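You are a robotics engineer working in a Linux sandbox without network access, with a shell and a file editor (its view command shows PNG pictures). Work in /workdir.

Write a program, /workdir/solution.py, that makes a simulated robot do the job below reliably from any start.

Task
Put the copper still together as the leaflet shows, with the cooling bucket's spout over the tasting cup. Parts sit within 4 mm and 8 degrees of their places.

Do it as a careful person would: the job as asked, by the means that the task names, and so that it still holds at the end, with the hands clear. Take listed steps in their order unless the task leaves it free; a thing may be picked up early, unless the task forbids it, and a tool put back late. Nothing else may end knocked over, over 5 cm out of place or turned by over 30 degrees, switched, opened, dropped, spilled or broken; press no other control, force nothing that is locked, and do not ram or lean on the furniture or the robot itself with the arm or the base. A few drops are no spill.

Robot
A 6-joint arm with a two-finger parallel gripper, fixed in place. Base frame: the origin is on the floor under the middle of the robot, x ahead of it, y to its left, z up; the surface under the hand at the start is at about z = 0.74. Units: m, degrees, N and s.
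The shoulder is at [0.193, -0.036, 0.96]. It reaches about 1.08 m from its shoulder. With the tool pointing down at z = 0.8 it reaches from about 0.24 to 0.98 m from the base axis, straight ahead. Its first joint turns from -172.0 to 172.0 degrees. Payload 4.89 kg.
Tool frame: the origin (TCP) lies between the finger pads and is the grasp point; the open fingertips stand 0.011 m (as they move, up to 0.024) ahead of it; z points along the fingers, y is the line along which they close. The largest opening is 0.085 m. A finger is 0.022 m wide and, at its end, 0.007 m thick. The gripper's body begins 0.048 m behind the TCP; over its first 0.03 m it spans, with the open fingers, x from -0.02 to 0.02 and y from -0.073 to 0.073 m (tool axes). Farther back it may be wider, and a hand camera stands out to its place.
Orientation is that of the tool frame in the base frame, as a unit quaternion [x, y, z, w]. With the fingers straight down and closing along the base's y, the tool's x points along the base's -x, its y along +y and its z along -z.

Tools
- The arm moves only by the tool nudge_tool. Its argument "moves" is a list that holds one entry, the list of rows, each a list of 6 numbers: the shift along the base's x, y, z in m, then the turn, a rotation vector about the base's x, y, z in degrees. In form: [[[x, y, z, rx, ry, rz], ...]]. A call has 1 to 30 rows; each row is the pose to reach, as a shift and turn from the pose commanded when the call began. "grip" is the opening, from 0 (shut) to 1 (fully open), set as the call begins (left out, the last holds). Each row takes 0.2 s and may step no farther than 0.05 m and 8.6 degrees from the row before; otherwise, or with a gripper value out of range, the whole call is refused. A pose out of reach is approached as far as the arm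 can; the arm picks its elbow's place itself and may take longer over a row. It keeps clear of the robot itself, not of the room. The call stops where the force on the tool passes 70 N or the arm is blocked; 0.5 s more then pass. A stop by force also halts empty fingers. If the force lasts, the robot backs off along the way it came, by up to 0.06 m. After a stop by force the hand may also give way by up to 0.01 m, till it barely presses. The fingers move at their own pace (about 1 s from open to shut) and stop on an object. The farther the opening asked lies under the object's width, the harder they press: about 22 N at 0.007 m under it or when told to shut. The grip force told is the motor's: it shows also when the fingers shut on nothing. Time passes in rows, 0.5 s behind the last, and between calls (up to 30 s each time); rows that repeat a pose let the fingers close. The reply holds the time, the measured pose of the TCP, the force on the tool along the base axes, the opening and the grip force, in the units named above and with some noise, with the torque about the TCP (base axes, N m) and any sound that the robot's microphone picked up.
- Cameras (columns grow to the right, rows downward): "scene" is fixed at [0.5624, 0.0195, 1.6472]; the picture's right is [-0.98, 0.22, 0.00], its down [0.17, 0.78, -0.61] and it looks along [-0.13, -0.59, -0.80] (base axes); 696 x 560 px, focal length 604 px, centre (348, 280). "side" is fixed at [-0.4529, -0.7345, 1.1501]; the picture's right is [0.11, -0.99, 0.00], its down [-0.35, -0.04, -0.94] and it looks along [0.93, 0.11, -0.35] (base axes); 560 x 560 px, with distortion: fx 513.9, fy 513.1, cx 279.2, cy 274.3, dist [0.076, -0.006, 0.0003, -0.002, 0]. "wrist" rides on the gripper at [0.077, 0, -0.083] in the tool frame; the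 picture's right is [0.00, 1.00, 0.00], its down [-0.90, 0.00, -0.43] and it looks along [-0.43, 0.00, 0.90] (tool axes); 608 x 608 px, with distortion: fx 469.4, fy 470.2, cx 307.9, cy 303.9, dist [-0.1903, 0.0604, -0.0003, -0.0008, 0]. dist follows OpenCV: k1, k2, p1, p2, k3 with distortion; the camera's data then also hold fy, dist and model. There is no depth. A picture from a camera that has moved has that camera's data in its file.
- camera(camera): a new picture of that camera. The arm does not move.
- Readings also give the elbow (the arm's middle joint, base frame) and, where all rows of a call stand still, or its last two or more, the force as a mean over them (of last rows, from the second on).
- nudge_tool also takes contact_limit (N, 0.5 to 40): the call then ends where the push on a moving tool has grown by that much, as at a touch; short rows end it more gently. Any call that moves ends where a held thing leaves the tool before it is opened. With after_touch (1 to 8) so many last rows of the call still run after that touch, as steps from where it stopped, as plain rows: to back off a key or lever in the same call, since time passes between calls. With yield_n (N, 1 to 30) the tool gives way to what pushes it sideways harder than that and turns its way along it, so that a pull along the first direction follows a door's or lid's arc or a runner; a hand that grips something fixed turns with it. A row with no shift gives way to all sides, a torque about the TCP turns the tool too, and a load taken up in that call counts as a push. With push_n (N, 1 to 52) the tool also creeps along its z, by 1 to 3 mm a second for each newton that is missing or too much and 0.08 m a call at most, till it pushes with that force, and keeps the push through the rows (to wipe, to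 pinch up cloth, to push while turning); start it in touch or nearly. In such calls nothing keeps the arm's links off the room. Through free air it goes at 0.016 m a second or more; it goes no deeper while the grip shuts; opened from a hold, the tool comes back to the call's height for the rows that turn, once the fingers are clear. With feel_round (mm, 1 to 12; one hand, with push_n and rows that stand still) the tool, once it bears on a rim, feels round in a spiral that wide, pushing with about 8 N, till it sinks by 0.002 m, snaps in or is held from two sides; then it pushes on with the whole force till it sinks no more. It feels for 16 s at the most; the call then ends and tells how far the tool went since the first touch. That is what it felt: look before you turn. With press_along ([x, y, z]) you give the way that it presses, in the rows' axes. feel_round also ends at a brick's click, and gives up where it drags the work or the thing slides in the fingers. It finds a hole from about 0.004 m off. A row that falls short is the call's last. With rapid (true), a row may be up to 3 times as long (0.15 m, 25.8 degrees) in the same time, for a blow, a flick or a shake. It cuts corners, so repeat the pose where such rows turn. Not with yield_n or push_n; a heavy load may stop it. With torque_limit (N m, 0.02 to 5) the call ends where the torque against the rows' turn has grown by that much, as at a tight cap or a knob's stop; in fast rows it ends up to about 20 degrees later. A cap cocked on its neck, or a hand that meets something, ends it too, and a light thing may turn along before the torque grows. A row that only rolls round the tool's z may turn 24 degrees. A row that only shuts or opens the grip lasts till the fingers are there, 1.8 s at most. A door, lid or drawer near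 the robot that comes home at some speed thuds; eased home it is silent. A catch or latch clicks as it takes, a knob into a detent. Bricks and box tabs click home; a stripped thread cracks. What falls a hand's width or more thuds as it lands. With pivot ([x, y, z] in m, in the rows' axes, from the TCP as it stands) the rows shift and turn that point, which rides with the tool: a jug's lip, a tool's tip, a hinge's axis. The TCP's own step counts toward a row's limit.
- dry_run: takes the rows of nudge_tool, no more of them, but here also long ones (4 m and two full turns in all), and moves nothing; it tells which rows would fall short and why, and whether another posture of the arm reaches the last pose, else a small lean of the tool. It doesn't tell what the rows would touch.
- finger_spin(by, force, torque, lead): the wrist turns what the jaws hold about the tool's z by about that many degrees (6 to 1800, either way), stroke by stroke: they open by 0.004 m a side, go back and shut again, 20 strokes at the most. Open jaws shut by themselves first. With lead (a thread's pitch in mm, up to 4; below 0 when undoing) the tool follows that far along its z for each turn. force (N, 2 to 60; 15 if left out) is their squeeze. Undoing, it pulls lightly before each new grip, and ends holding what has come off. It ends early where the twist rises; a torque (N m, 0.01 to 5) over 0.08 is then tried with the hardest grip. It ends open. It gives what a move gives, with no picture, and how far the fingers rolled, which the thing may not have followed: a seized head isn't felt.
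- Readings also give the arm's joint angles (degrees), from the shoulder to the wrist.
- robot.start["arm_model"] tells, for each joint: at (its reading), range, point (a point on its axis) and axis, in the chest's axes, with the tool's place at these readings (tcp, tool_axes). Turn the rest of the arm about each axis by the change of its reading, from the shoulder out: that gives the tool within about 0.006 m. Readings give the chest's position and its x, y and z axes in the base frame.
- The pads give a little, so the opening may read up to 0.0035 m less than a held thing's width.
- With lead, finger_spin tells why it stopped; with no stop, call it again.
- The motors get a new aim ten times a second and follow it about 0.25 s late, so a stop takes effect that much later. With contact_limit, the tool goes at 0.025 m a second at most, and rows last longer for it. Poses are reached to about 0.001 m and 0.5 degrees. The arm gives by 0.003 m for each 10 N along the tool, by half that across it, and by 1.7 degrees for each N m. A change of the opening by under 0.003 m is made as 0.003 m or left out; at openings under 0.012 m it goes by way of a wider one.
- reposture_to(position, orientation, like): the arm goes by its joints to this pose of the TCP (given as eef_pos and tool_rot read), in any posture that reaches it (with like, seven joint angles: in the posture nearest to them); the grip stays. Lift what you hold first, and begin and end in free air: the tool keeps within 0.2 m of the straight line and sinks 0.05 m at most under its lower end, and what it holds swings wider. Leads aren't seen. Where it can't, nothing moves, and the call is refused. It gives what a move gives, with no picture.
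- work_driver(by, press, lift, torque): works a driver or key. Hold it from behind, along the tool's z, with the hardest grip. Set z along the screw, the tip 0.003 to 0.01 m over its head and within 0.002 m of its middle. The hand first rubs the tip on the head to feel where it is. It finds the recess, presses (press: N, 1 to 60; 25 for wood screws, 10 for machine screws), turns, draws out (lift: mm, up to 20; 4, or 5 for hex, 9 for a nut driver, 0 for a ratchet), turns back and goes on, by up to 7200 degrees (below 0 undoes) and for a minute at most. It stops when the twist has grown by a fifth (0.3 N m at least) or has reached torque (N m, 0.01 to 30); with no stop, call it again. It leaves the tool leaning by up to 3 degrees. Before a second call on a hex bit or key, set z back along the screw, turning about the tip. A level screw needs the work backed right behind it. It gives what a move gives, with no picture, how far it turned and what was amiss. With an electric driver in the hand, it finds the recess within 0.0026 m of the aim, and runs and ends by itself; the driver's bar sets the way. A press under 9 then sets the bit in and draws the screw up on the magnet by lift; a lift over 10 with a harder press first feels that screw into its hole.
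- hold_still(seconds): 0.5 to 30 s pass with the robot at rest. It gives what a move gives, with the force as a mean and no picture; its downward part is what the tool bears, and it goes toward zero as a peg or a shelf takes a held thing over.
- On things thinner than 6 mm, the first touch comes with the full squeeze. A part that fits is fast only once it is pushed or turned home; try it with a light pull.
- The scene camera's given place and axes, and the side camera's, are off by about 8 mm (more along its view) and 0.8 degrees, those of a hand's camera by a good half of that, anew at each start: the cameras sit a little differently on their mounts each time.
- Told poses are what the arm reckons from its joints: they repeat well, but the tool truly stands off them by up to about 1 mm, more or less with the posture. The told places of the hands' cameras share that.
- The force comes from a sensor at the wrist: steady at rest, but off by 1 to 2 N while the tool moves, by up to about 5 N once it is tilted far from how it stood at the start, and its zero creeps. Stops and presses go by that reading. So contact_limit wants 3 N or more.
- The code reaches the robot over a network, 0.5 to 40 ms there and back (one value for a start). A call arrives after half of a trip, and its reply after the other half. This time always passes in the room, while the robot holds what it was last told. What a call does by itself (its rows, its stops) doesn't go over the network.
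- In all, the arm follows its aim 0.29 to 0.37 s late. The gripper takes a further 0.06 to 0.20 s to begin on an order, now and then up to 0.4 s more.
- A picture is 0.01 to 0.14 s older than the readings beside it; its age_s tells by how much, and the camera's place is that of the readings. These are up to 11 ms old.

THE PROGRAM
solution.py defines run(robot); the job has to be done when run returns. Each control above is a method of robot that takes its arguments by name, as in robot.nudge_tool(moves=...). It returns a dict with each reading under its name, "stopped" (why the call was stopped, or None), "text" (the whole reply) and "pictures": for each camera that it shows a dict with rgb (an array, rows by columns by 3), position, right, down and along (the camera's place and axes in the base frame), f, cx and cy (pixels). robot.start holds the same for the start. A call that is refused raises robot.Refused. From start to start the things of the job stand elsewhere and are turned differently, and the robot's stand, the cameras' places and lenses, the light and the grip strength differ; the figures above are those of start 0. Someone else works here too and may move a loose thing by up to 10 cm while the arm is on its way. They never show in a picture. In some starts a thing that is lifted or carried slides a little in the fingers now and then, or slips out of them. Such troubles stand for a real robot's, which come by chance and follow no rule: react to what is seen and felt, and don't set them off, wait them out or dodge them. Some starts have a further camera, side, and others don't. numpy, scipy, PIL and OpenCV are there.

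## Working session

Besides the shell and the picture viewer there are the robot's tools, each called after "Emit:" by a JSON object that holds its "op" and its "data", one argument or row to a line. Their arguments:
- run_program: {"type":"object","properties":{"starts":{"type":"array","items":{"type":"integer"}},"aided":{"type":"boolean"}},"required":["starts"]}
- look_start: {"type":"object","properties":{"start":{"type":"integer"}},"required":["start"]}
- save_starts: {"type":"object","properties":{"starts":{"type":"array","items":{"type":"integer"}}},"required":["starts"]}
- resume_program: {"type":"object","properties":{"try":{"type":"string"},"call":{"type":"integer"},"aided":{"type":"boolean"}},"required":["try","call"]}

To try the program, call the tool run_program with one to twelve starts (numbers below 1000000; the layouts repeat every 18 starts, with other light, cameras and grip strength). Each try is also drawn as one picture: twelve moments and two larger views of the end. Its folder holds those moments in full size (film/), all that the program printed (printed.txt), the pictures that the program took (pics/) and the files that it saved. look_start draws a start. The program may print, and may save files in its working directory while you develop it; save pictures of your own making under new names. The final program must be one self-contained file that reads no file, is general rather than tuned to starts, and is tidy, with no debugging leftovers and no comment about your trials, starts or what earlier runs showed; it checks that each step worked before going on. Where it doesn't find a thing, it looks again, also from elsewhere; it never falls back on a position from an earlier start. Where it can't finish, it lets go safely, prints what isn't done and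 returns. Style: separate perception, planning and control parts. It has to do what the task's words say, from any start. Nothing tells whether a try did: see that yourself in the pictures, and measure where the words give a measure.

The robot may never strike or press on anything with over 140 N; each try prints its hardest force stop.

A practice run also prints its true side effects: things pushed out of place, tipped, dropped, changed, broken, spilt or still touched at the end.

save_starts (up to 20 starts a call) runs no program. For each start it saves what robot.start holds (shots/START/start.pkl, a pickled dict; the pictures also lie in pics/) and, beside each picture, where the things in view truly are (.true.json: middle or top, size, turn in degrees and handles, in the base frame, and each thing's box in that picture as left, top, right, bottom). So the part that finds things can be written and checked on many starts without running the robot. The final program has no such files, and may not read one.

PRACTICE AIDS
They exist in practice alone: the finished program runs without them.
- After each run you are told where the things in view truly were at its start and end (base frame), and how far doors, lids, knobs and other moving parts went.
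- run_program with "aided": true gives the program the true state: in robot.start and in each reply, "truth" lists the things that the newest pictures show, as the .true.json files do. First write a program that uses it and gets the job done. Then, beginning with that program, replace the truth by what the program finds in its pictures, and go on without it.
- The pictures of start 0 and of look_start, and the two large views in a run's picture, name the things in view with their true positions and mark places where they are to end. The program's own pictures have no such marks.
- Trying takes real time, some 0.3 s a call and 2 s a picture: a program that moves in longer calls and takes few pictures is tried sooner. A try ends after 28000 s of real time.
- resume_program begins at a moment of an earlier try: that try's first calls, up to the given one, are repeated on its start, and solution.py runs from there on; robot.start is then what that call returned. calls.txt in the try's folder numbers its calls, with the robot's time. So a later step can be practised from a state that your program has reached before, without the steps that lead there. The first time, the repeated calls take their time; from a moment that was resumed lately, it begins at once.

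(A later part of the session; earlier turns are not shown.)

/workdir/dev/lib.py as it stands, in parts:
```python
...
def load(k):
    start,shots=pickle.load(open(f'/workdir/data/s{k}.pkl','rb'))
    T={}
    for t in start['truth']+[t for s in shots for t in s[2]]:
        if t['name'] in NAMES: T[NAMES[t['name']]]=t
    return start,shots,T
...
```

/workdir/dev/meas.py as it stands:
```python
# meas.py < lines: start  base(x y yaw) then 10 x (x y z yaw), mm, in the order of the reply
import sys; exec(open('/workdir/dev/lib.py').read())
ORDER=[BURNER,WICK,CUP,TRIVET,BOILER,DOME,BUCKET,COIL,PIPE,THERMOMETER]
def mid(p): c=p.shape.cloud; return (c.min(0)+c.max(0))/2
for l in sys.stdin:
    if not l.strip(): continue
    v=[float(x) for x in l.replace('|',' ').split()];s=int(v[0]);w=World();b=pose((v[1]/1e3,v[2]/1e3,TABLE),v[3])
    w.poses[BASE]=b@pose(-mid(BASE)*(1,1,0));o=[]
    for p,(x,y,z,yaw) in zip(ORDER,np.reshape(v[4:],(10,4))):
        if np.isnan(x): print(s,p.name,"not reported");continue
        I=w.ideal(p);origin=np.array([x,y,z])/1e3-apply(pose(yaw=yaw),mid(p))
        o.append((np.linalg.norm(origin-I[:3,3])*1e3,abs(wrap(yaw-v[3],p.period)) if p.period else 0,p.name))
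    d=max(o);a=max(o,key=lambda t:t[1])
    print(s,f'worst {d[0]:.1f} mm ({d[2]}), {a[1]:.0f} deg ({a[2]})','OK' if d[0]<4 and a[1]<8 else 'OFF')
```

Emit:
{"op": "run_program", "data": {
  "starts": [213,214,215,216,217,218,219,220,221,222,223,224]
}}

```text
start 213: the program ran to its end; ended at 749 s after 342 calls; force stops 0; side effects: none; picture: runs/029_start213/film.png
truly, at the start (base frame, m): still base middle [0.521, -0.473, 0.79], turned 137.0 degrees; spirit burner middle [0.634, -0.045, 0.754], turned -57.0 degrees; wick holder middle [0.566, -0.689, 0.754], turned -22.0 degrees; tasting cup middle [0.271, -0.766, 0.76], turned 134.0 degrees; iron trivet middle [0.613, -0.247, 0.775], turned 6.0 degrees; copper boiler middle [0.72, -0.4, 0.79], turned 138.0 degrees; copper dome middle [0.857, -0.31, 0.778], turned 108.0 degrees; cooling bucket middle [0.356, -0.579, 0.782], turned -13.0 degrees; copper coil middle [0.18, -0.534, 0.792], turned -89.0 degrees; swan neck pipe middle [0.463, -0.768, 0.792], turned -139.0 degrees; thermometer middle [0.354, -0.74, 0.755], turned 138.0 degrees
truly, at the end (base frame, m): still base middle [0.521, -0.473, 0.79], turned 137.0 degrees; spirit burner middle [0.56, -0.527, 0.774], turned -66.0 degrees; wick holder middle [0.56, -0.527, 0.792], turned -24.0 degrees; tasting cup middle [0.496, -0.384, 0.78], turned 84.0 degrees; iron trivet middle [0.559, -0.522, 0.795], turned 17.0 degrees; copper boiler middle [0.561, -0.526, 0.872], turned 141.0 degrees; copper dome middle [0.561, -0.526, 0.946], turned 110.0 degrees; cooling bucket middle [0.466, -0.416, 0.875], turned 136.0 degrees; copper coil middle [0.454, -0.427, 0.896], turned -44.0 degrees; swan neck pipe middle [0.508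, -0.477, 0.975], turned 137.0 degrees; thermometer middle [0.56, -0.526, 1.009], turned 164.0 degrees
The still is assembled.

start 214: the program ran to its end; ended at 827 s after 350 calls; force stops 0; side effects: none; picture: runs/029_start214/film.png
truly, at the start (base frame, m): still base middle [0.549, -0.386, 0.79], turned -36.0 degrees; spirit burner middle [0.904, -0.076, 0.754], turned -179.0 degrees; wick holder middle [0.365, -0.851, 0.754], turned 25.0 degrees; tasting cup middle [0.245, -0.811, 0.76], turned 120.0 degrees; iron trivet middle [0.725, -0.161, 0.775], turned 143.0 degrees; copper boiler middle [0.909, -0.298, 0.79], turned -70.0 degrees; copper dome middle [0.999, -0.153, 0.778], turned -158.0 degrees; cooling bucket middle [0.449, -0.611, 0.782], turned 154.0 degrees; copper coil middle [0.338, -0.461, 0.792], turned 70.0 degrees; swan neck pipe middle [0.505, -0.684, 0.792], turned -137.0 degrees; thermometer middle [0.614, -0.581, 0.755], turned -79.0 degrees
truly, at the end (base frame, m): still base middle [0.549, -0.386, 0.79], turned -36.0 degrees; spirit burner middle [0.503, -0.339, 0.774], turned -176.0 degrees; tasting cup middle [0.586, -0.472, 0.78], turned 86.0 degrees; iron trivet middle [0.5, -0.337, 0.795], turned 84.0 degrees; copper boiler middle [0.504, -0.339, 0.872], turned -74.0 degrees; copper dome middle [0.503, -0.339, 0.946], turned 174.0 degrees; cooling bucket middle [0.611, -0.437, 0.875], turned -36.0 degrees; copper coil middle [0.62, -0.424, 0.896], turned 53.0 degrees; swan neck pipe middle [0.561, -0.381, 0.975], turned -36.0 degrees; thermometer middle [0.503, -0.338, 1.009], turned -89.0 degrees
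truly, parts that move: fifth red game bead slides from 0 (shut) to 228 (open) mm: 0 at the start, 0 to 0 on the way, 0 at the end; fourth red game bead slides from 0 (shut) to 228 (open) mm: 0 at the start, 0 to 0 on the way, 0 at the end; fifth cream game bead slides from 0 (shut) to 228 (open) mm: 0 at the start, 0 to 0 on the way, 0 at the end; fourth cream game bead slides from 0 (shut) to 228 (open) mm: 0 at the start, 0 to 0 on the way, 0 at the end
The still is assembled.

start 215: the program ran to its end; ended at 1070 s after 425 calls; force stops 0; side effects: none; picture: runs/029_start215/film.png
truly, at the start (base frame, m): still base middle [0.31, -0.399, 0.79], turned 138.0 degrees; spirit burner middle [0.403, -0.673, 0.754], turned -121.0 degrees; wick holder middle [0.383, -0.762, 0.754], turned -6.0 degrees; tasting cup middle [0.008, -0.67, 0.76], turned 149.0 degrees; iron trivet middle [0.538, -0.386, 0.775], turned 130.0 degrees; copper boiler middle [0.631, -0.548, 0.79], turned -31.0 degrees; copper dome middle [0.782, -0.518, 0.778], turned 87.0 degrees; cooling bucket middle [0.145, -0.637, 0.782], turned -108.0 degrees; copper coil middle [0.272, -0.583, 0.792], turned 77.0 degrees; swan neck pipe middle [0.289, -0.804, 0.792], turned -129.0 degrees; thermometer middle [0.062, -0.868, 0.755], turned -85.0 degrees
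truly, at the end (base frame, m): still base middle [0.31, -0.399, 0.79], turned 138.0 degrees; spirit burner middle [0.349, -0.452, 0.774], turned -120.0 degrees; wick holder middle [0.35, -0.452, 0.792], turned -7.0 degrees; tasting cup middle [0.281, -0.312, 0.78], turned 162.0 degrees; iron trivet middle [0.348, -0.453, 0.795], turned 138.0 degrees; copper boiler middle [0.35, -0.452, 0.872], turned 5.0 degrees; copper dome middle [0.351, -0.452, 0.946], turned 88.0 degrees; cooling bucket middle [0.253, -0.342, 0.875], turned 139.0 degrees; copper coil middle [0.244, -0.355, 0.896], turned 48.0 degrees; swan neck pipe middle [0.298, -0.404, 0.975], turned 138.0 degrees; thermometer middle [0.351, -0.453, 1.009], turned -46.0 degrees
truly, parts that move: fifth cream game bead slides from 0 (shut) to 228 (open) mm: 0 at the start, 0 to 0 on the way, 0 at the end; fifth red game bead slides from 0 (shut) to 228 (open) mm: 0 at the start, 0 to 0 on the way, 0 at the end; fourth cream game bead slides from 0 (shut) to 228 (open) mm: 0 at the start, 0 to 0 on the way, 0 at the end
Step 5: stopped in row 7: the held thing left the tool; the commanded pose is now the measured one.
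Step 7: stopped in row 7: the held thing left the tool; the commanded pose is now the measured one.
The still is assembled.

start 216: the program ran to its end; ended at 807 s after 347 calls; force stops 0; side effects: none; picture: runs/029_start216/film.png
truly, at the start (base frame, m): still base middle [0.382, -0.534, 0.79], turned -53.0 degrees; spirit burner middle [0.745, -0.315, 0.754], turned 110.0 degrees; wick holder middle [0.244, -0.783, 0.754], turned 125.0 degrees; tasting cup middle [0.022, -0.649, 0.76], turned 105.0 degrees; iron trivet middle [0.456, -0.266, 0.775], turned -110.0 degrees; copper boiler middle [0.695, -0.591, 0.79], turned -160.0 degrees; copper dome middle [0.788, -0.479, 0.778], turned 105.0 degrees; cooling bucket middle [0.288, -0.685, 0.782], turned -81.0 degrees; copper coil middle [0.145, -0.83, 0.792], turned -53.0 degrees; swan neck pipe middle [0.324, -0.785, 0.792], turned -133.0 degrees; thermometer middle [0.41, -0.763, 0.755], turned 153.0 degrees
truly, at the end (base frame, m): still base middle [0.382, -0.534, 0.79], turned -53.0 degrees; spirit burner middle [0.351, -0.475, 0.774], turned 100.0 degrees; wick holder middle [0.351, -0.476, 0.792], turned 128.0 degrees; tasting cup middle [0.393, -0.626, 0.78], turned 52.0 degrees; iron trivet middle [0.351, -0.48, 0.795], turned -173.0 degrees; copper boiler middle [0.352, -0.477, 0.872], turned -169.0 degrees; copper dome middle [0.352, -0.476, 0.946], turned 97.0 degrees; cooling bucket middle [0.427, -0.6, 0.875], turned -52.0 degrees; copper coil middle [0.439, -0.591, 0.896], turned -52.0 degrees; swan neck pipe middle [0.395, -0.532, 0.975], turned -53.0 degrees; thermometer middle [0.352, -0.475, 1.009], turned 148.0 degrees
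truly, parts that move: sixth cream game bead slides from 0 (shut) to 228 (open) mm: 0 at the start, 0 to 0 on the way, 0 at the end; fifth red game bead slides from 0 (shut) to 228 (open) mm: 0 at the start, 0 to 0 on the way, 0 at the end; fifth cream game bead slides from 0 (shut) to 228 (open) mm: 0 at the start, 0 to 0 on the way, 0 at the end
The still is assembled.

start 217: the program ran to its end; ended at 823 s after 357 calls; force stops 0; side effects: none; picture: runs/029_start217/film.png
truly, at the start (base frame, m): still base middle [0.646, -0.509, 0.79], turned -135.0 degrees; spirit burner middle [0.971, -0.315, 0.754], turned 34.0 degrees; wick holder middle [0.232, -0.775, 0.754], turned -23.0 degrees; tasting cup middle [0.425, -0.746, 0.76], turned 37.0 degrees; iron trivet middle [0.717, -0.264, 0.775], turned 107.0 degrees; copper boiler middle [0.878, -0.41, 0.79], turned -112.0 degrees; copper dome middle [0.806, -0.143, 0.778], turned 177.0 degrees; cooling bucket middle [0.34, -0.582, 0.782], turned 163.0 degrees; copper coil middle [0.339, -0.971, 0.792], turned 144.0 degrees; swan neck pipe middle [0.519, -0.764, 0.792], turned -135.0 degrees; thermometer middle [0.328, -0.71, 0.755], turned -154.0 degrees
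truly, at the end (base frame, m): still base middle [0.646, -0.509, 0.79], turned -135.0 degrees; spirit burner middle [0.701, -0.473, 0.774], turned 30.0 degrees; wick holder middle [0.702, -0.472, 0.792], turned -18.0 degrees; tasting cup middle [0.557, -0.534, 0.78], turned 59.0 degrees; iron trivet middle [0.697, -0.473, 0.795], turned 104.0 degrees; copper boiler middle [0.702, -0.471, 0.872], turned -110.0 degrees; copper dome middle [0.701, -0.471, 0.946], turned 176.0 degrees; cooling bucket middle [0.586, -0.564, 0.875], turned -135.0 degrees; copper coil middle [0.598, -0.575, 0.896], turned 120.0 degrees; swan neck pipe middle [0.65, -0.523, 0.975], turned -135.0 degrees; thermometer middle [0.7, -0.472, 1.009], turned -169.0 degrees
truly, parts that move: sixth red game bead slides from 0 (shut) to 228 (open) mm: 0 at the start, 0 to 0 on the way, 0 at the end; fifth red game bead slides from 0 (shut) to 228 (open) mm: 0 at the start, 0 to 0 on the way, 0 at the end; fourth red game bead slides from 0 (shut) to 228 (open) mm: 0 at the start, 0 to 0 on the way, 0 at the end; fourth cream game bead slides from 0 (shut) to 228 (open) mm: 0 at the start, 0 to 0 on the way, 0 at the end
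Step 8: the coil wasn't there.
The still is assembled.

start 218: the program ran to its end; ended at 783 s after 349 calls; force stops 0; side effects: none; picture: runs/029_start218/film.png
truly, at the start (base frame, m): still base middle [0.708, -0.306, 0.79], turned -129.0 degrees; spirit burner middle [1.023, -0.256, 0.754], turned 42.0 degrees; wick holder middle [0.352, -0.714, 0.754], turned 131.0 degrees; tasting cup middle [0.509, -0.389, 0.76], turned 141.0 degrees; iron trivet middle [0.532, -0.1, 0.775], turned 100.0 degrees; copper boiler middle [0.795, 0.002, 0.79], turned 169.0 degrees; copper dome middle [0.937, -0.064, 0.778], turned -115.0 degrees; cooling bucket middle [0.47, -0.307, 0.782], turned 129.0 degrees; copper coil middle [0.359, -0.575, 0.792], turned -85.0 degrees; swan neck pipe middle [0.523, -0.611, 0.792], turned -137.0 degrees; thermometer middle [0.429, -0.481, 0.755], turned 113.0 degrees; pipe stand middle [0.489, -0.642, 0.769], turned -137.0 degrees
truly, at the end (base frame, m): still base middle [0.708, -0.306, 0.79], turned -129.0 degrees; spirit burner middle [0.759, -0.264, 0.774], turned 33.0 degrees; wick holder middle [0.759, -0.263, 0.792], turned 128.0 degrees; tasting cup middle [0.622, -0.34, 0.78], turned 160.0 degrees; iron trivet middle [0.756, -0.265, 0.795], turned 111.0 degrees; copper boiler middle [0.759, -0.263, 0.872], turned 162.0 degrees; copper dome middle [0.758, -0.264, 0.946], turned -126.0 degrees; cooling bucket middle [0.655, -0.366, 0.875], turned -129.0 degrees; copper coil middle [0.667, -0.376, 0.896], turned -39.0 degrees; swan neck pipe middle [0.712, -0.32, 0.975], turned -129.0 degrees; thermometer middle [0.757, -0.263, 1.009], turned 71.0 degrees
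truly, parts that move: fourth cream game bead slides from 0 (shut) to 228 (open) mm: 0 at the start, 0 to 0 on the way, 0 at the end; third cream game bead slides from 0 (shut) to 228 (open) mm: 0 at the start, 0 to 0 on the way, 0 at the end; second cream game bead slides from 0 (shut) to 228 (open) mm: 0 at the start, 0 to 0 on the way, 0 at the end
The still is assembled.

start 219: the program ran to its end; ended at 795 s after 347 calls; force stops 0; side effects: none; picture: runs/029_start219/film.png
truly, at the start (base frame, m): still base middle [0.609, -0.377, 0.79], turned -64.0 degrees; spirit burner middle [0.8, -0.013, 0.754], turned 80.0 degrees; wick holder middle [0.467, -0.455, 0.754], turned 153.0 degrees; tasting cup middle [0.235, -0.683, 0.76], turned 27.0 degrees; iron trivet middle [0.713, -0.165, 0.775], turned 31.0 degrees; copper boiler middle [0.869, -0.486, 0.79], turned 114.0 degrees; copper dome middle [0.992, -0.372, 0.778], turned -71.0 degrees; cooling bucket middle [0.341, -0.253, 0.782], turned -111.0 degrees; copper coil middle [0.431, -0.53, 0.792], turned 34.0 degrees; swan neck pipe middle [0.515, -0.609, 0.792], turned -134.0 degrees; thermometer middle [0.403, -0.609, 0.755], turned -31.0 degrees; pipe stand middle [0.484, -0.642, 0.769], turned -134.0 degrees
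truly, at the end (base frame, m): still base middle [0.609, -0.377, 0.79], turned -64.0 degrees; spirit burner middle [0.59, -0.313, 0.774], turned 84.0 degrees; wick holder middle [0.59, -0.313, 0.792], turned 155.0 degrees; tasting cup middle [0.603, -0.469, 0.78], turned 139.0 degrees; iron trivet middle [0.587, -0.311, 0.795], turned 56.0 degrees; copper boiler middle [0.591, -0.313, 0.872], turned 110.0 degrees; copper dome middle [0.591, -0.313, 0.946], turned -79.0 degrees; cooling bucket middle [0.641, -0.45, 0.875], turned -64.0 degrees; copper coil middle [0.654, -0.443, 0.896], turned 26.0 degrees; swan neck pipe middle [0.622, -0.377, 0.975], turned -64.0 degrees; thermometer middle [0.591, -0.313, 1.009], turned -30.0 degrees
truly, parts that move: fourth red game bead slides from 0 (shut) to 228 (open) mm: 0 at the start, 0 to 0 on the way, 0 at the end; third red game bead slides from 0 (shut) to 228 (open) mm: 0 at the start, 0 to 0 on the way, 0 at the end
The still is assembled.

start 220: the program ran to its end; ended at 880 s after 376 calls; force stops 0; side effects: none; picture: runs/029_start220/film.png
truly, at the start (base frame, m): still base middle [0.607, -0.113, 0.79], turned 8.0 degrees; spirit burner middle [0.546, 0.053, 0.754], turned -55.0 degrees; wick holder middle [0.624, -0.598, 0.754], turned -65.0 degrees; tasting cup middle [0.644, -0.541, 0.76], turned 117.0 degrees; iron trivet middle [0.835, -0.125, 0.775], turned -81.0 degrees; copper boiler middle [0.894, 0.034, 0.79], turned -123.0 degrees; copper dome middle [0.9, 0.209, 0.778], turned 50.0 degrees; cooling bucket middle [0.684, -0.407, 0.782], turned 165.0 degrees; copper coil middle [0.525, -0.318, 0.792], turned -12.0 degrees; swan neck pipe middle [0.784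, -0.415, 0.792], turned -89.0 degrees; thermometer middle [0.694, -0.32, 0.755], turned 70.0 degrees
truly, at the end (base frame, m): still base middle [0.607, -0.113, 0.79], turned 8.0 degrees; spirit burner middle [0.542, -0.11, 0.774], turned -62.0 degrees; wick holder middle [0.542, -0.11, 0.792], turned -64.0 degrees; tasting cup middle [0.694, -0.148, 0.78], turned 81.0 degrees; iron trivet middle [0.545, -0.112, 0.795], turned -111.0 degrees; copper boiler middle [0.541, -0.11, 0.872], turned -120.0 degrees; copper dome middle [0.541, -0.111, 0.946], turned 45.0 degrees; cooling bucket middle [0.687, -0.105, 0.875], turned 8.0 degrees; copper coil middle [0.685, -0.091, 0.896], turned 9.0 degrees; swan neck pipe middle [0.612, -0.101, 0.975], turned 8.0 degrees; thermometer middle [0.541, -0.112, 1.009], turned 106.0 degrees
truly, parts that move: sixth red game bead slides from 0 (shut) to 228 (open) mm: 0 at the start, 0 to 0 on the way, 0 at the end; fifth red game bead slides from 0 (shut) to 228 (open) mm: 0 at the start, 0 to 0 on the way, 0 at the end; fourth cream game bead slides from 0 (shut) to 228 (open) mm: 0 at the start, 0 to 0 on the way, 0 at the end
Step 2: the tasting cup wasn't there.
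The still is assembled.

start 221: the program ran to its end; ended at 1200 s after 477 calls; force stops 0; side effects: none; picture: runs/029_start221/film.png
truly, at the start (base frame, m): still base middle [0.607, -0.003, 0.79], turned -168.0 degrees; spirit burner middle [0.701, 0.174, 0.754], turned -99.0 degrees; wick holder middle [0.828, -0.091, 0.754], turned -13.0 degrees; tasting cup middle [0.649, -0.159, 0.76], turned 100.0 degrees; iron trivet middle [0.6, 0.277, 0.775], turned -85.0 degrees; copper boiler middle [0.8, 0.288, 0.79], turned -107.0 degrees; copper dome middle [0.636, 0.5, 0.778], turned 16.0 degrees; cooling bucket middle [0.546, -0.197, 0.782], turned -146.0 degrees; copper coil middle [0.557, -0.345, 0.792], turned -171.0 degrees; swan neck pipe middle [0.785, -0.23, 0.792], turned -82.0 degrees; thermometer middle [0.684, -0.477, 0.755], turned -22.0 degrees; pipe stand middle [0.791, -0.275, 0.769], turned -82.0 degrees
truly, at the end (base frame, m): still base middle [0.607, -0.003, 0.79], turned -168.0 degrees; spirit burner middle [0.673, -0.001, 0.774], turned -105.0 degrees; wick holder middle [0.673, 0.0, 0.792], turned -15.0 degrees; tasting cup middle [0.518, 0.026, 0.78], turned -44.0 degrees; iron trivet middle [0.673, -0.004, 0.795], turned -168.0 degrees; copper boiler middle [0.673, -0.001, 0.872], turned -108.0 degrees; copper dome middle [0.673, -0.001, 0.946], turned 12.0 degrees; cooling bucket middle [0.527, -0.015, 0.875], turned -168.0 degrees; copper coil middle [0.531, -0.031, 0.896], turned -167.0 degrees; swan neck pipe middle [0.603, -0.017, 0.975], turned -169.0 degrees; thermometer middle [0.672, -0.002, 1.009], turned 29.0 degrees
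truly, parts that move: sixth cream game bead slides from 0 (shut) to 228 (open) mm: 0 at the start, 0 to 0 on the way, 0 at the end; fifth cream game bead slides from 0 (shut) to 228 (open) mm: 0 at the start, 0 to 0 on the way, 0 at the end; fifth red game bead slides from 0 (shut) to 228 (open) mm: 0 at the start, 0 to 0 on the way, 0 at the end
Step 2: stopped in row 7: the held thing left the tool; the commanded pose is now the measured one.
Step 2: stopped in row 20: the held thing left the tool; the commanded pose is now the measured one.
Step 5: stopped in row 6: the held thing left the tool; the commanded pose is now the measured one.
The still is assembled.

start 222: the program ran to its end; ended at 800 s after 347 calls; force stops 0; side effects: none; picture: runs/029_start222/film.png
truly, at the start (base frame, m): still base middle [0.6, -0.386, 0.79], turned -37.0 degrees; spirit burner middle [0.696, -0.23, 0.754], turned 48.0 degrees; wick holder middle [0.405, -0.917, 0.754], turned 126.0 degrees; tasting cup middle [0.354, -0.444, 0.76], turned 34.0 degrees; iron trivet middle [0.813, -0.324, 0.775], turned -163.0 degrees; copper boiler middle [0.952, -0.516, 0.79], turned 144.0 degrees; copper dome middle [0.872, -0.111, 0.778], turned 27.0 degrees; cooling bucket middle [0.502, -0.534, 0.782], turned 95.0 degrees; copper coil middle [0.342, -0.71, 0.792], turned -111.0 degrees; swan neck pipe middle [0.565, -0.643, 0.792], turned -141.0 degrees; thermometer middle [0.264, -0.742, 0.755], turned 148.0 degrees
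truly, at the end (base frame, m): still base middle [0.6, -0.386, 0.79], turned -37.0 degrees; spirit burner middle [0.555, -0.337, 0.774], turned 48.0 degrees; wick holder middle [0.555, -0.336, 0.792], turned 135.0 degrees; tasting cup middle [0.636, -0.471, 0.78], turned -19.0 degrees; iron trivet middle [0.556, -0.341, 0.795], turned -157.0 degrees; copper boiler middle [0.555, -0.338, 0.872], turned 139.0 degrees; copper dome middle [0.555, -0.337, 0.946], turned 18.0 degrees; cooling bucket middle [0.662, -0.436, 0.875], turned -38.0 degrees; copper coil middle [0.671, -0.424, 0.896], turned -128.0 degrees; swan neck pipe middle [0.612, -0.381, 0.975], turned -37.0 degrees; thermometer middle [0.556, -0.337, 1.009], turned -176.0 degrees
truly, parts that move: sixth red game bead slides from 0 (shut) to 228 (open) mm: 0 at the start, 0 to 0 on the way, 0 at the end; fifth red game bead slides from 0 (shut) to 228 (open) mm: 0 at the start, 0 to 0 on the way, 0 at the end; fourth red game bead slides from 0 (shut) to 228 (open) mm: 0 at the start, 0 to 0 on the way, 0 at the end; fifth cream game bead slides from 0 (shut) to 228 (open) mm: 0 at the start, 0 to 0 on the way, 0 at the end
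The still is assembled.

start 223: the program ran to its end; ended at 929 s after 385 calls; force stops 0; side effects: none; picture: runs/029_start223/film.png
truly, at the start (base frame, m): still base middle [0.463, -0.281, 0.79], turned -167.0 degrees; spirit burner middle [0.866, -0.196, 0.754], turned 133.0 degrees; wick holder middle [0.294, -0.816, 0.754], turned -115.0 degrees; tasting cup middle [0.315, -0.601, 0.76], turned 152.0 degrees; iron trivet middle [0.684, -0.162, 0.775], turned -134.0 degrees; copper boiler middle [0.77, -0.447, 0.79], turned -16.0 degrees; copper dome middle [0.647, 0.02, 0.778], turned 67.0 degrees; cooling bucket middle [0.398, -0.531, 0.782], turned -100.0 degrees; copper coil middle [0.23, -0.526, 0.792], turned -115.0 degrees; swan neck pipe middle [0.501, -0.595, 0.792], turned -140.0 degrees; thermometer middle [0.299, -0.497, 0.755], turned 135.0 degrees
truly, at the end (base frame, m): still base middle [0.463, -0.281, 0.79], turned -167.0 degrees; spirit burner middle [0.53, -0.278, 0.774], turned 93.0 degrees; wick holder middle [0.529, -0.278, 0.792], turned -107.0 degrees; tasting cup middle [0.375, -0.254, 0.78], turned 148.0 degrees; iron trivet middle [0.529, -0.282, 0.795], turned -167.0 degrees; copper boiler middle [0.529, -0.279, 0.872], turned -13.0 degrees; copper dome middle [0.529, -0.279, 0.946], turned 62.0 degrees; cooling bucket middle [0.384, -0.295, 0.875], turned -166.0 degrees; copper coil middle [0.388, -0.311, 0.896], turned -75.0 degrees; swan neck pipe middle [0.459, -0.295, 0.975], turned -168.0 degrees; thermometer middle [0.529, -0.28, 1.009], turned -148.0 degrees
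truly, parts that move: sixth red game bead slides from 0 (shut) to 228 (open) mm: 0 at the start, 0 to 0 on the way, 0 at the end; fifth red game bead slides from 0 (shut) to 228 (open) mm: 0 at the start, 0 to 0 on the way, 0 at the end; sixth cream game bead slides from 0 (shut) to 228 (open) mm: 0 at the start, 0 to 0 on the way, 0 at the end; fifth cream game bead slides from 0 (shut) to 228 (open) mm: 0 at the start, 0 to 0 on the way, 0 at the end
Step 1: stopped in row 14: the held thing left the tool; the commanded pose is now the measured one.
The still is assembled.

start 224: the program ran to its end; ended at 821 s after 355 calls; force stops 0; side effects: none; picture: runs/029_start224/film.png
truly, at the start (base frame, m): still base middle [0.786, -0.03, 0.79], turned -5.0 degrees; spirit burner middle [0.916, 0.399, 0.754], turned -60.0 degrees; wick holder middle [0.739, -0.27, 0.754], turned -32.0 degrees; tasting cup middle [0.758, -0.352, 0.76], turned -71.0 degrees; iron trivet middle [0.69, 0.223, 0.775], turned -155.0 degrees; copper boiler middle [0.986, 0.223, 0.79], turned 136.0 degrees; copper dome middle [0.834, 0.372, 0.778], turned 11.0 degrees; cooling bucket middle [0.879, -0.539, 0.782], turned -28.0 degrees; copper coil middle [0.835, -0.302, 0.792], turned -6.0 degrees; swan neck pipe middle [0.931, -0.257, 0.792], turned -94.0 degrees; thermometer middle [0.771, -0.462, 0.755], turned 30.0 degrees
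truly, at the end (base frame, m): still base middle [0.786, -0.03, 0.79], turned -5.0 degrees; spirit burner middle [0.722, -0.012, 0.774], turned -71.0 degrees; wick holder middle [0.722, -0.012, 0.792], turned -29.0 degrees; tasting cup middle [0.861, -0.083, 0.78], turned -166.0 degrees; iron trivet middle [0.725, -0.013, 0.795], turned -125.0 degrees; copper boiler middle [0.722, -0.013, 0.872], turned 115.0 degrees; copper dome middle [0.722, -0.013, 0.946], turned 11.0 degrees; cooling bucket middle [0.865, -0.04, 0.875], turned -4.0 degrees; copper coil middle [0.867, -0.025, 0.896], turned -6.0 degrees; swan neck pipe middle [0.794, -0.018, 0.975], turned -5.0 degrees; thermometer middle [0.723, -0.012, 1.009], turned 47.0 degrees
The still is assembled.
```

```bash
cd /workdir && md5sum solution.py
sed -i 's/        I=w.ideal(p);origin/        if np.isnan(x): print(s,p.name,"not reported");continue\n        I=w.ideal(p);origin/' dev/meas.py
python3 dev/meas.py <<'E'
213 521 -473 137|560 -527 774 -66|560 -527 792 -24|496 -384 780 84|559 -522 795 17|561 -526 872 141|561 -526 946 110|466 -416 875 136|454 -427 896 -44|508 -477 975 137|560 -526 1009 164
214 549 -386 -36|503 -339 774 -176|nan nan nan nan|586 -472 780 86|500 -337 795 84|504 -339 872 -74|503 -339 946 174|611 -437 875 -36|620 -424 896 53|561 -381 975 -36|503 -338 1009 -89
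215 310 -399 138|349 -452 774 -120|350 -452 792 -7|281 -312 780 162|348 -453 795 138|350 -452 872 5|351 -452 946 88|253 -342 875 139|244 -355 896 48|298 -404 975 138|351 -453 1009 -46
216 382 -534 -53|351 -475 774 100|351 -476 792 128|393 -626 780 52|351 -480 795 -173|352 -477 872 -169|352 -476 946 97|427 -600 875 -52|439 -591 896 -52|395 -532 975 -53|352 -475 1009 148
217 646 -509 -135|701 -473 774 30|702 -472 792 -18|557 -534 780 59|697 -473 795 104|702 -471 872 -110|701 -471 946 176|586 -564 875 -135|598 -575 896 120|650 -523 975 -135|700 -472 1009 -169
218 708 -306 -129|759 -264 774 33|759 -263 792 128|622 -340 780 160|756 -265 795 111|759 -263 872 162|758 -264 946 -126|655 -366 875 -129|667 -376 896 -39|712 -320 975 -129|757 -263 1009 71
219 609 -377 -64|590 -313 774 84|590 -313 792 155|603 -469 780 139|587 -311 795 56|591 -313 872 110|591 -313 946 -79|641 -450 875 -64|654 -443 896 26|622 -377 975 -64|591 -313 1009 -30
220 607 -113 8|542 -110 774 -62|542 -110 792 -64|694 -148 780 81|545 -112 795 -111|541 -110 872 -120|541 -111 946 45|687 -105 875 8|685 -91 896 9|612 -101 975 8|541 -112 1009 106
221 607 -3 -168|673 -1 774 -105|673 0 792 -15|518 26 780 -44|673 -4 795 -168|673 -1 872 -108|673 -1 946 12|527 -15 875 -168|531 -31 896 -167|603 -17 975 -169|672 -2 1009 29
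222 600 -386 -37|555 -337 774 48|555 -336 792 135|636 -471 780 -19|556 -341 795 -157|555 -338 872 139|555 -337 946 18|662 -436 875 -38|671 -424 896 -128|612 -381 975 -37|556 -337 1009 -176
223 463 -281 -167|530 -278 774 93|529 -278 792 -107|375 -254 780 148|529 -282 795 -167|529 -279 872 -13|529 -279 946 62|384 -295 875 -166|388 -311 896 -75|459 -295 975 -168|529 -280 1009 -148
224 786 -30 -5|722 -12 774 -71|722 -12 792 -29|861 -83 780 -166|725 -13 795 -125|722 -13 872 115|722 -13 946 11|865 -40 875 -4|867 -25 896 -6|794 -18 975 -5|723 -12 1009 47
E
ls runs/029_start214/pics | grep -c png; ls runs/029_start214/pics | grep png | tr '\n' ' ' | cut -c1-1500; grep -c "left the tool\|not in the fingers" runs/029_*/printed.txt
```

```text
1b38ad3c91902d767ec48808e0de25f5  solution.py
213 worst 2.1 mm (tasting cup), 1 deg (cooling bucket) OK
214 wick holder not reported
214 worst 1.7 mm (tasting cup), 1 deg (coil) OK
215 worst 1.9 mm (thermometer), 1 deg (cooling bucket) OK
216 worst 2.1 mm (trivet), 1 deg (cooling bucket) OK
217 worst 1.9 mm (wick holder), 15 deg (coil) OFF
218 worst 2.3 mm (swan neck), 0 deg (spirit burner) OK
219 worst 1.2 mm (coil), 0 deg (spirit burner) OK
220 worst 1.5 mm (thermometer), 1 deg (trivet) OK
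221 worst 2.5 mm (swan neck), 1 deg (coil) OK
222 worst 1.6 mm (wick holder), 1 deg (cooling bucket) OK
223 worst 2.5 mm (swan neck), 2 deg (coil) OK
224 worst 1.9 mm (trivet), 1 deg (cooling bucket) OK
118
000_scene.png 000_side.png 000_wrist.png 002_wrist.png 005_wrist.png 007_wrist.png 010_wrist.png 012_wrist.png 015_wrist.png 017_wrist.png 020_wrist.png 022_wrist.png 025_wrist.png 027_wrist.png 030_wrist.png 032_wrist.png 035_wrist.png 037_wrist.png 040_wrist.png 044_wrist.png 047_wrist.png 049_wrist.png 052_wrist.png 056_wrist.png 060_wrist.png 064_wrist.png 070_wrist.png 075_wrist.png 077_wrist.png 080_wrist.png 084_wrist.png 089_wrist.png 093_wrist.png 097_wrist.png 100_wrist.png 106_wrist.png 110_wrist.png 113_wrist.png 115_wrist.png 120_wrist.png 124_wrist.png 128_wrist.png 130_wrist.png 134_wrist.png 139_wrist.png 144_wrist.png 146_wrist.png 148_wrist.png 153_wrist.png 157_wrist.png 161_wrist.png 163_wrist.png 166_wrist.png 172_wrist.png 175_wrist.png 177_wrist.png 179_wrist.png 184_wrist.png 188_wrist.png 192_wrist.png 195_wrist.png 198_wrist.png 204_wrist.png 207_wrist.png 209_wrist.png 211_wrist.png 216_wrist.png 220_wrist.png 223_wrist.png 227_wrist.png 230_wrist.png 235_wrist.png 240_wrist.png 242_wrist.png 244_wrist.png 248_wrist.png 252_wrist.png 256_wrist.png 258_wrist.png 261_wrist.png 267_wrist.png 271_wrist.png 273_wrist.png 275_wrist.png 279_wrist.png 284_wrist.png 287_wrist.png 290_wrist.png 293_wrist.png 299_wrist.png 302_wrist.png 304_wrist.png 306_wrist.png 312_wrist.png 316_wrist.png 319_wrist.png 324_wrist.png 327_wrist.png 332_wrist.png 335_wrist.png 337_wrist.png 339_wrist.png 343_wrist.png 348_wrist.png 351_wrist.png 354_wrist.png 357_wrist.png 363
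runs/029_start213/printed.txt:0
runs/029_start214/printed.txt:0
runs/029_start215/printed.txt:2
runs/029_start216/printed.txt:0
runs/029_start217/printed.txt:0
runs/029_start218/printed.txt:0
runs/029_start219/printed.txt:0
runs/029_start220/printed.txt:0
runs/029_start221/printed.txt:3
runs/029_start222/printed.txt:0
runs/029_start223/printed.txt:1
runs/029_start224/printed.txt:0
```

View /workdir/runs/029_start214/film.png

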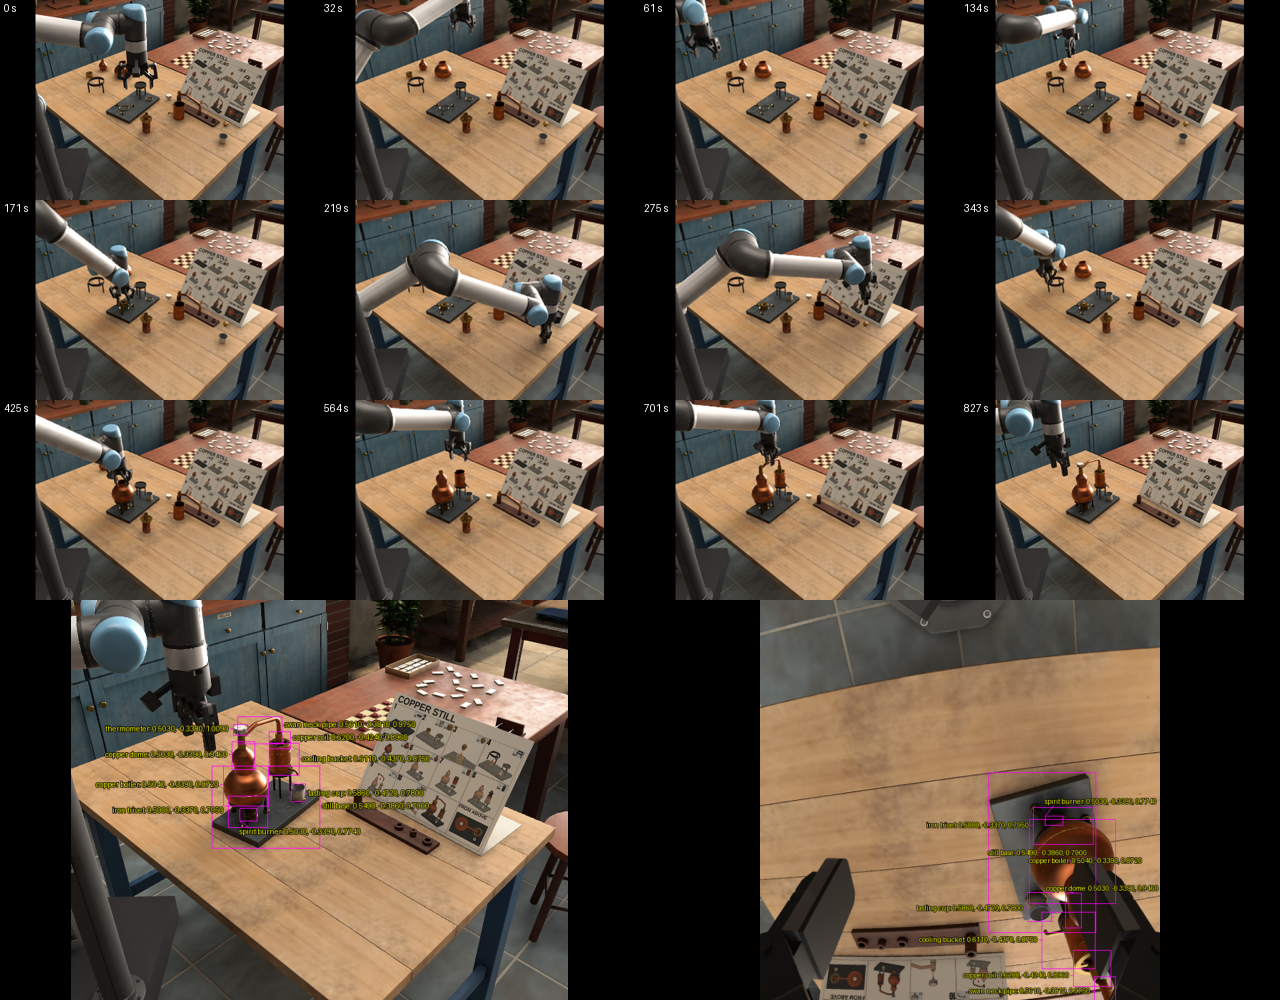

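```bash
cd /workdir
python3 - <<'E'
import glob,json,numpy as np,cv2
def sheet(run,pts,out,lo,hi,n=12,half=110):
    tiles=[]
    for f in sorted(glob.glob(f'/workdir/runs/{run}/pics/*_wrist.json')):
        k=int(f.split('/')[-1][:3])
        if not lo<=k<=hi: continue
        c=json.load(open(f));R=np.array([c['right'],c['down'],c['along']])
        for p in pts:
            l=R@(np.array(p)-c['position'])
            if l[2]<=0 or np.linalg.norm(l)>0.4: continue
            u=l[:2]/l[2];u=u*(1-0.19*u@u)*c['f']+[c['cx'],c['cy']]
            if u.min()<40 or u.max()>570: continue
            im=cv2.copyMakeBorder(cv2.imread(f[:-4]+'png'),200,200,200,200,0);x,y=(u+200).astype(int)
            t=cv2.resize(im[y-half:y+half,x-half:x+half],(260,260),interpolation=cv2.INTER_CUBIC);cv2.putText(t,str(k),(4,18),0,0.6,(0,255,255),2);tiles.append(t);break
    print(run,len(tiles));tiles=tiles[-n:];tiles+=[np.zeros((260,260,3),np.uint8)]*(-len(tiles)%4)
    cv2.imwrite(out,np.vstack([np.hstack(tiles[i:i+4]) for i in range(0,len(tiles),4)]))
sheet('029_start214',[(0.503,-0.339,0.795)],'/workdir/dev/o.png',160,212,8,80)
sheet('029_start217',[(0.598,-0.575,0.93)],'/workdir/dev/o2.png',330,420,12)
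E
ls runs/029_start217/pics | grep wrist.png | cut -c1-3 | tr '\n' ' '; cat runs/029_start217/pics/002_wrist.json; sed -n 1,200p dev/lib.py | grep -n "def \|class "
```

```text
029_start214 11
029_start217 17
000 002 005 007 010 012 015 017 020 022 025 028 032 034 039 042 044 047 050 054 058 064 068 070 073 077 082 086 088 092 098 101 105 108 112 117 120 124 127 133 138 140 142 146 151 154 158 161 167 170 172 174 178 183 186 190 193 198 202 204 206 210 215 218 222 225 230 233 236 238 242 246 250 253 256 262 265 267 269 273 277 281 284 287 292 294 296 298 300 303 306 311 315 317 320 325 329 332 335 338 343 346 348 350 354 359 362 364 367 372 377 379 381 385 389 392 395 397 399 401 {"position": [0.5628, 0.0292, 1.1936], "right": [-0.0625, 0.998, -0.0016], "down": [0.9022, 0.0572, 0.4275], "along": [0.4266, 0.0252, -0.9041], "f": 469.4, "cx": 307.9, "cy": 303.9, "fy": 470.2, "dist": [-0.1903, 0.0604, -0.0003, -0.0008, 0], "model": "radial", "age_s": 0.112}6:def mkview(p,cam,gap,mount=None):
9:def overlay(view,bodies,centre=None,half=None,out=500,draw=True,others=(),flip=True):
21:def grid(ims,n,path):
25:def ortho(view,place,lo,hi,z=None,scale=4,step=10):
35:def truth_pose(t):
39:def truth_pose(t):
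43:def load(k):
52:class Run:
54:    def __init__(s,d):
62:    def view(s,i):
66:    def state(s,i,name=None,last=False):
69:    def world(s,i,**k):
71:    def truth(s,i): return {NAMES[t['name']]:t for t in s.pics[i][3] or [] if t['name'] in NAMES}
72:    def show(s,i,out=608,**k):
```

View /workdir/dev/o.png

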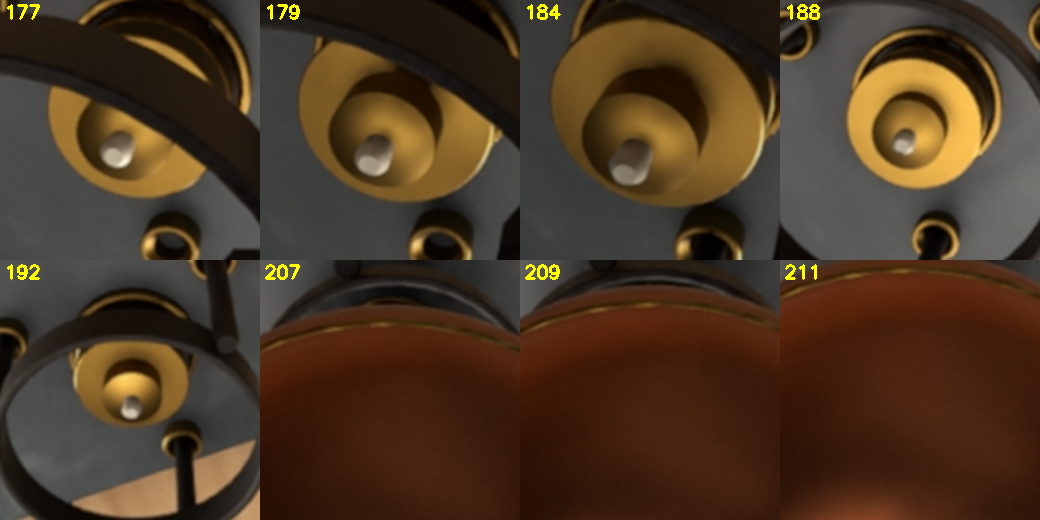

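View /workdir/dev/o2.png

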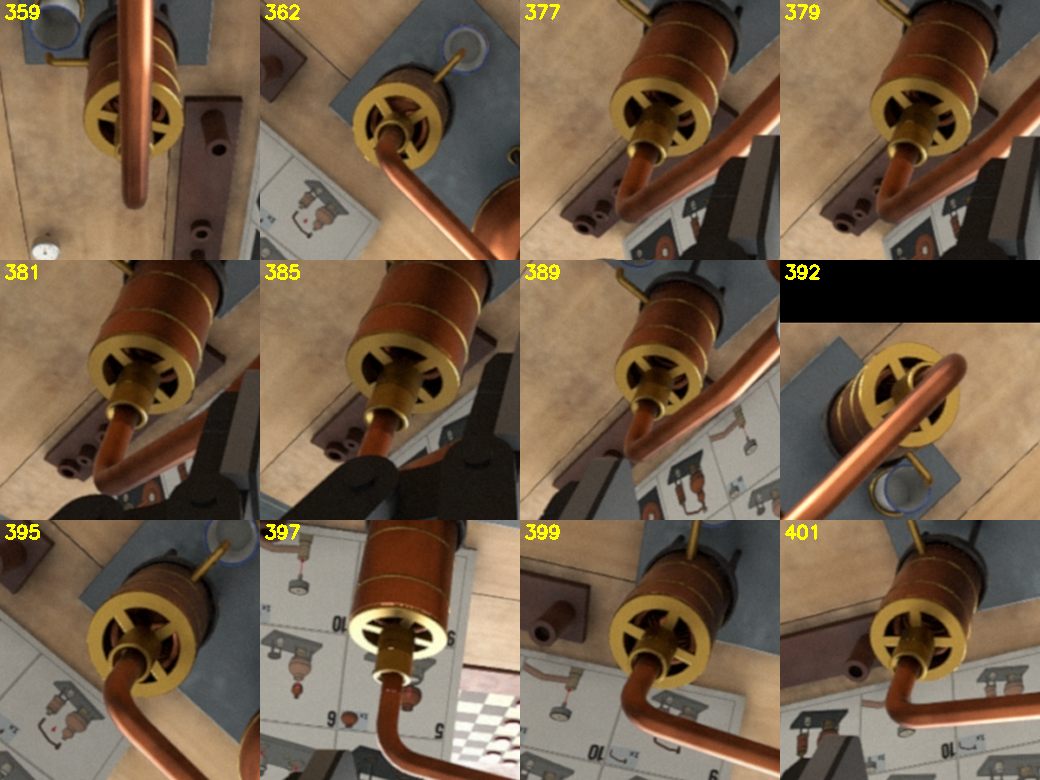

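```bash
cd /workdir && sed -n 1,24p dev/lib.py; sed -n 52,80p dev/lib.py; python3 - <<'E'
import cv2,numpy as np
ks=[292,294,296,298,300,303,306,311,315,317,320,325,329,332,335,338]
T=[]
for k in ks:
    t=cv2.resize(cv2.imread(f'/workdir/runs/029_start217/pics/{k:03d}_wrist.png'),(320,320),interpolation=cv2.INTER_AREA);cv2.putText(t,str(k),(4,18),0,0.6,(0,255,255),2);T.append(t)
cv2.imwrite('/workdir/dev/o.png',np.vstack([np.hstack(T[i:i+4]) for i in range(0,16,4)]))
E
```

```text
import os;os.environ['OMP_NUM_THREADS']=os.environ['OPENBLAS_NUM_THREADS']='1'
import glob,pickle,json,sys,time
_src=''.join(open(f).read() for f in sorted(glob.glob('/workdir/src/*.py')))
exec(compile(_src,'/workdir/dev/all_src.py','exec'));open('/workdir/dev/all_src.py','w').write(_src)
TOLD_MOUNT = pose((0.0769, 0, -0.0834), pitch=-25.47) @ pose(yaw=90)
def mkview(p,cam,gap,mount=None):
    t=pose(p['position']);t[:3,:3]=Rotation.from_matrix(np.array([p['right'],p['down'],p['along']],float).T).as_matrix()
    return View(p,cam,t@inverse(TOLD_MOUNT if mount is None else mount),gap)
def overlay(view,bodies,centre=None,half=None,out=500,draw=True,others=(),flip=True):
    if centre is None:
        px=view.project(apply(bodies[0][1],bodies[0][0].cloud));lo,hi=px.min(0),px.max(0);centre=(lo+hi)/2
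        half=half or min(320,(hi-lo).max()/2*1.12+4)
    s=out/(2*half);M=np.array([[s,0,out/2-s*centre[0]],[0,s,out/2-s*centre[1]]])
    if flip: M=np.array([[-s,0,out/2+s*centre[0]],[0,-s,out/2+s*centre[1]]])
    im=cv2.warpAffine((255*(view.rgb[:,:,::-1]/255.)**0.75).astype(np.uint8),M,(out,out),flags=cv2.INTER_CUBIC)
    for sh,pl in bodies if draw else []:
        c=Contour(view,sh,pl,[b for b in [*bodies,*others] if b[0] is not sh])
        if len(c):
            for p in c.lines(pl)[1]@M[:,:2].T+M[:,2]: cv2.circle(im,tuple((p*16).round().astype(int)),12,(0,255,0),-1,cv2.LINE_AA,4)
    return im
def grid(ims,n,path):
    ims=list(ims)
    while len(ims)%n: ims.append(np.zeros_like(ims[0]))
    cv2.imwrite(path,np.vstack([np.hstack(ims[i:i+n]) for i in range(0,len(ims),n)]))
class Run:
    """Run('runs/008_start0'): .view(i) .state(i) (first state logged after picture i) .world(i)"""
    def __init__(s,d):
        s.d=d if '/' in d else sorted(glob.glob(f'/workdir/runs/{d}*'))[-1]
        s.pics,s.states,s.start=pickle.load(open(s.d+'/dbg.pkl','rb'));s.cam=Camera();s.V={}
        s.files=sorted(f for f in glob.glob(s.d+'/pics/*_wrist.png') if not os.path.basename(f).startswith('000'))
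        s.files.sort(key=lambda f:int(os.path.basename(f).split('_')[0]))
        s.mount=s.states[-1][6] if s.states and len(s.states[-1])>6 else TOLD_MOUNT
        for i in range(0,min(16,len(s.pics))): s.view(i)
        if s.states: s.cam.error=inverse(s.mount)@s.states[-1][5]
    def view(s,i):
        if i not in s.V:
            n,p,gap,tr=s.pics[i];p=dict(p);p['rgb']=cv2.imread(s.files[i])[:,:,::-1];s.V[i]=mkview(p,s.cam,gap,s.mount)
        return s.V[i]
    def state(s,i,name=None,last=False):
        c=[x for x in s.states if x[1]==i+1 and name in(None,x[2])] or [x for x in s.states if x[1]<=i+1][-1:]
        return c[-1 if last else 0]
    def world(s,i,**k):
        w=World();w.poses={BYNAME[n]:m for n,m in s.state(i,**k)[3].items()};return w
    def truth(s,i): return {NAMES[t['name']]:t for t in s.pics[i][3] or [] if t['name'] in NAMES}
    def show(s,i,out=608,**k):
        st=s.state(i,**k);v=s.view(i);b=s.world(i,**k).bodies()
        if st[4]: b.append((BYNAME[st[4][0]].shape,v.tool@inverse(st[4][1])))
        im=overlay(v,b,(304,304),304,out);cv2.putText(im,str(i),(4,16),0,0.6,(255,255,255),2);return im
```

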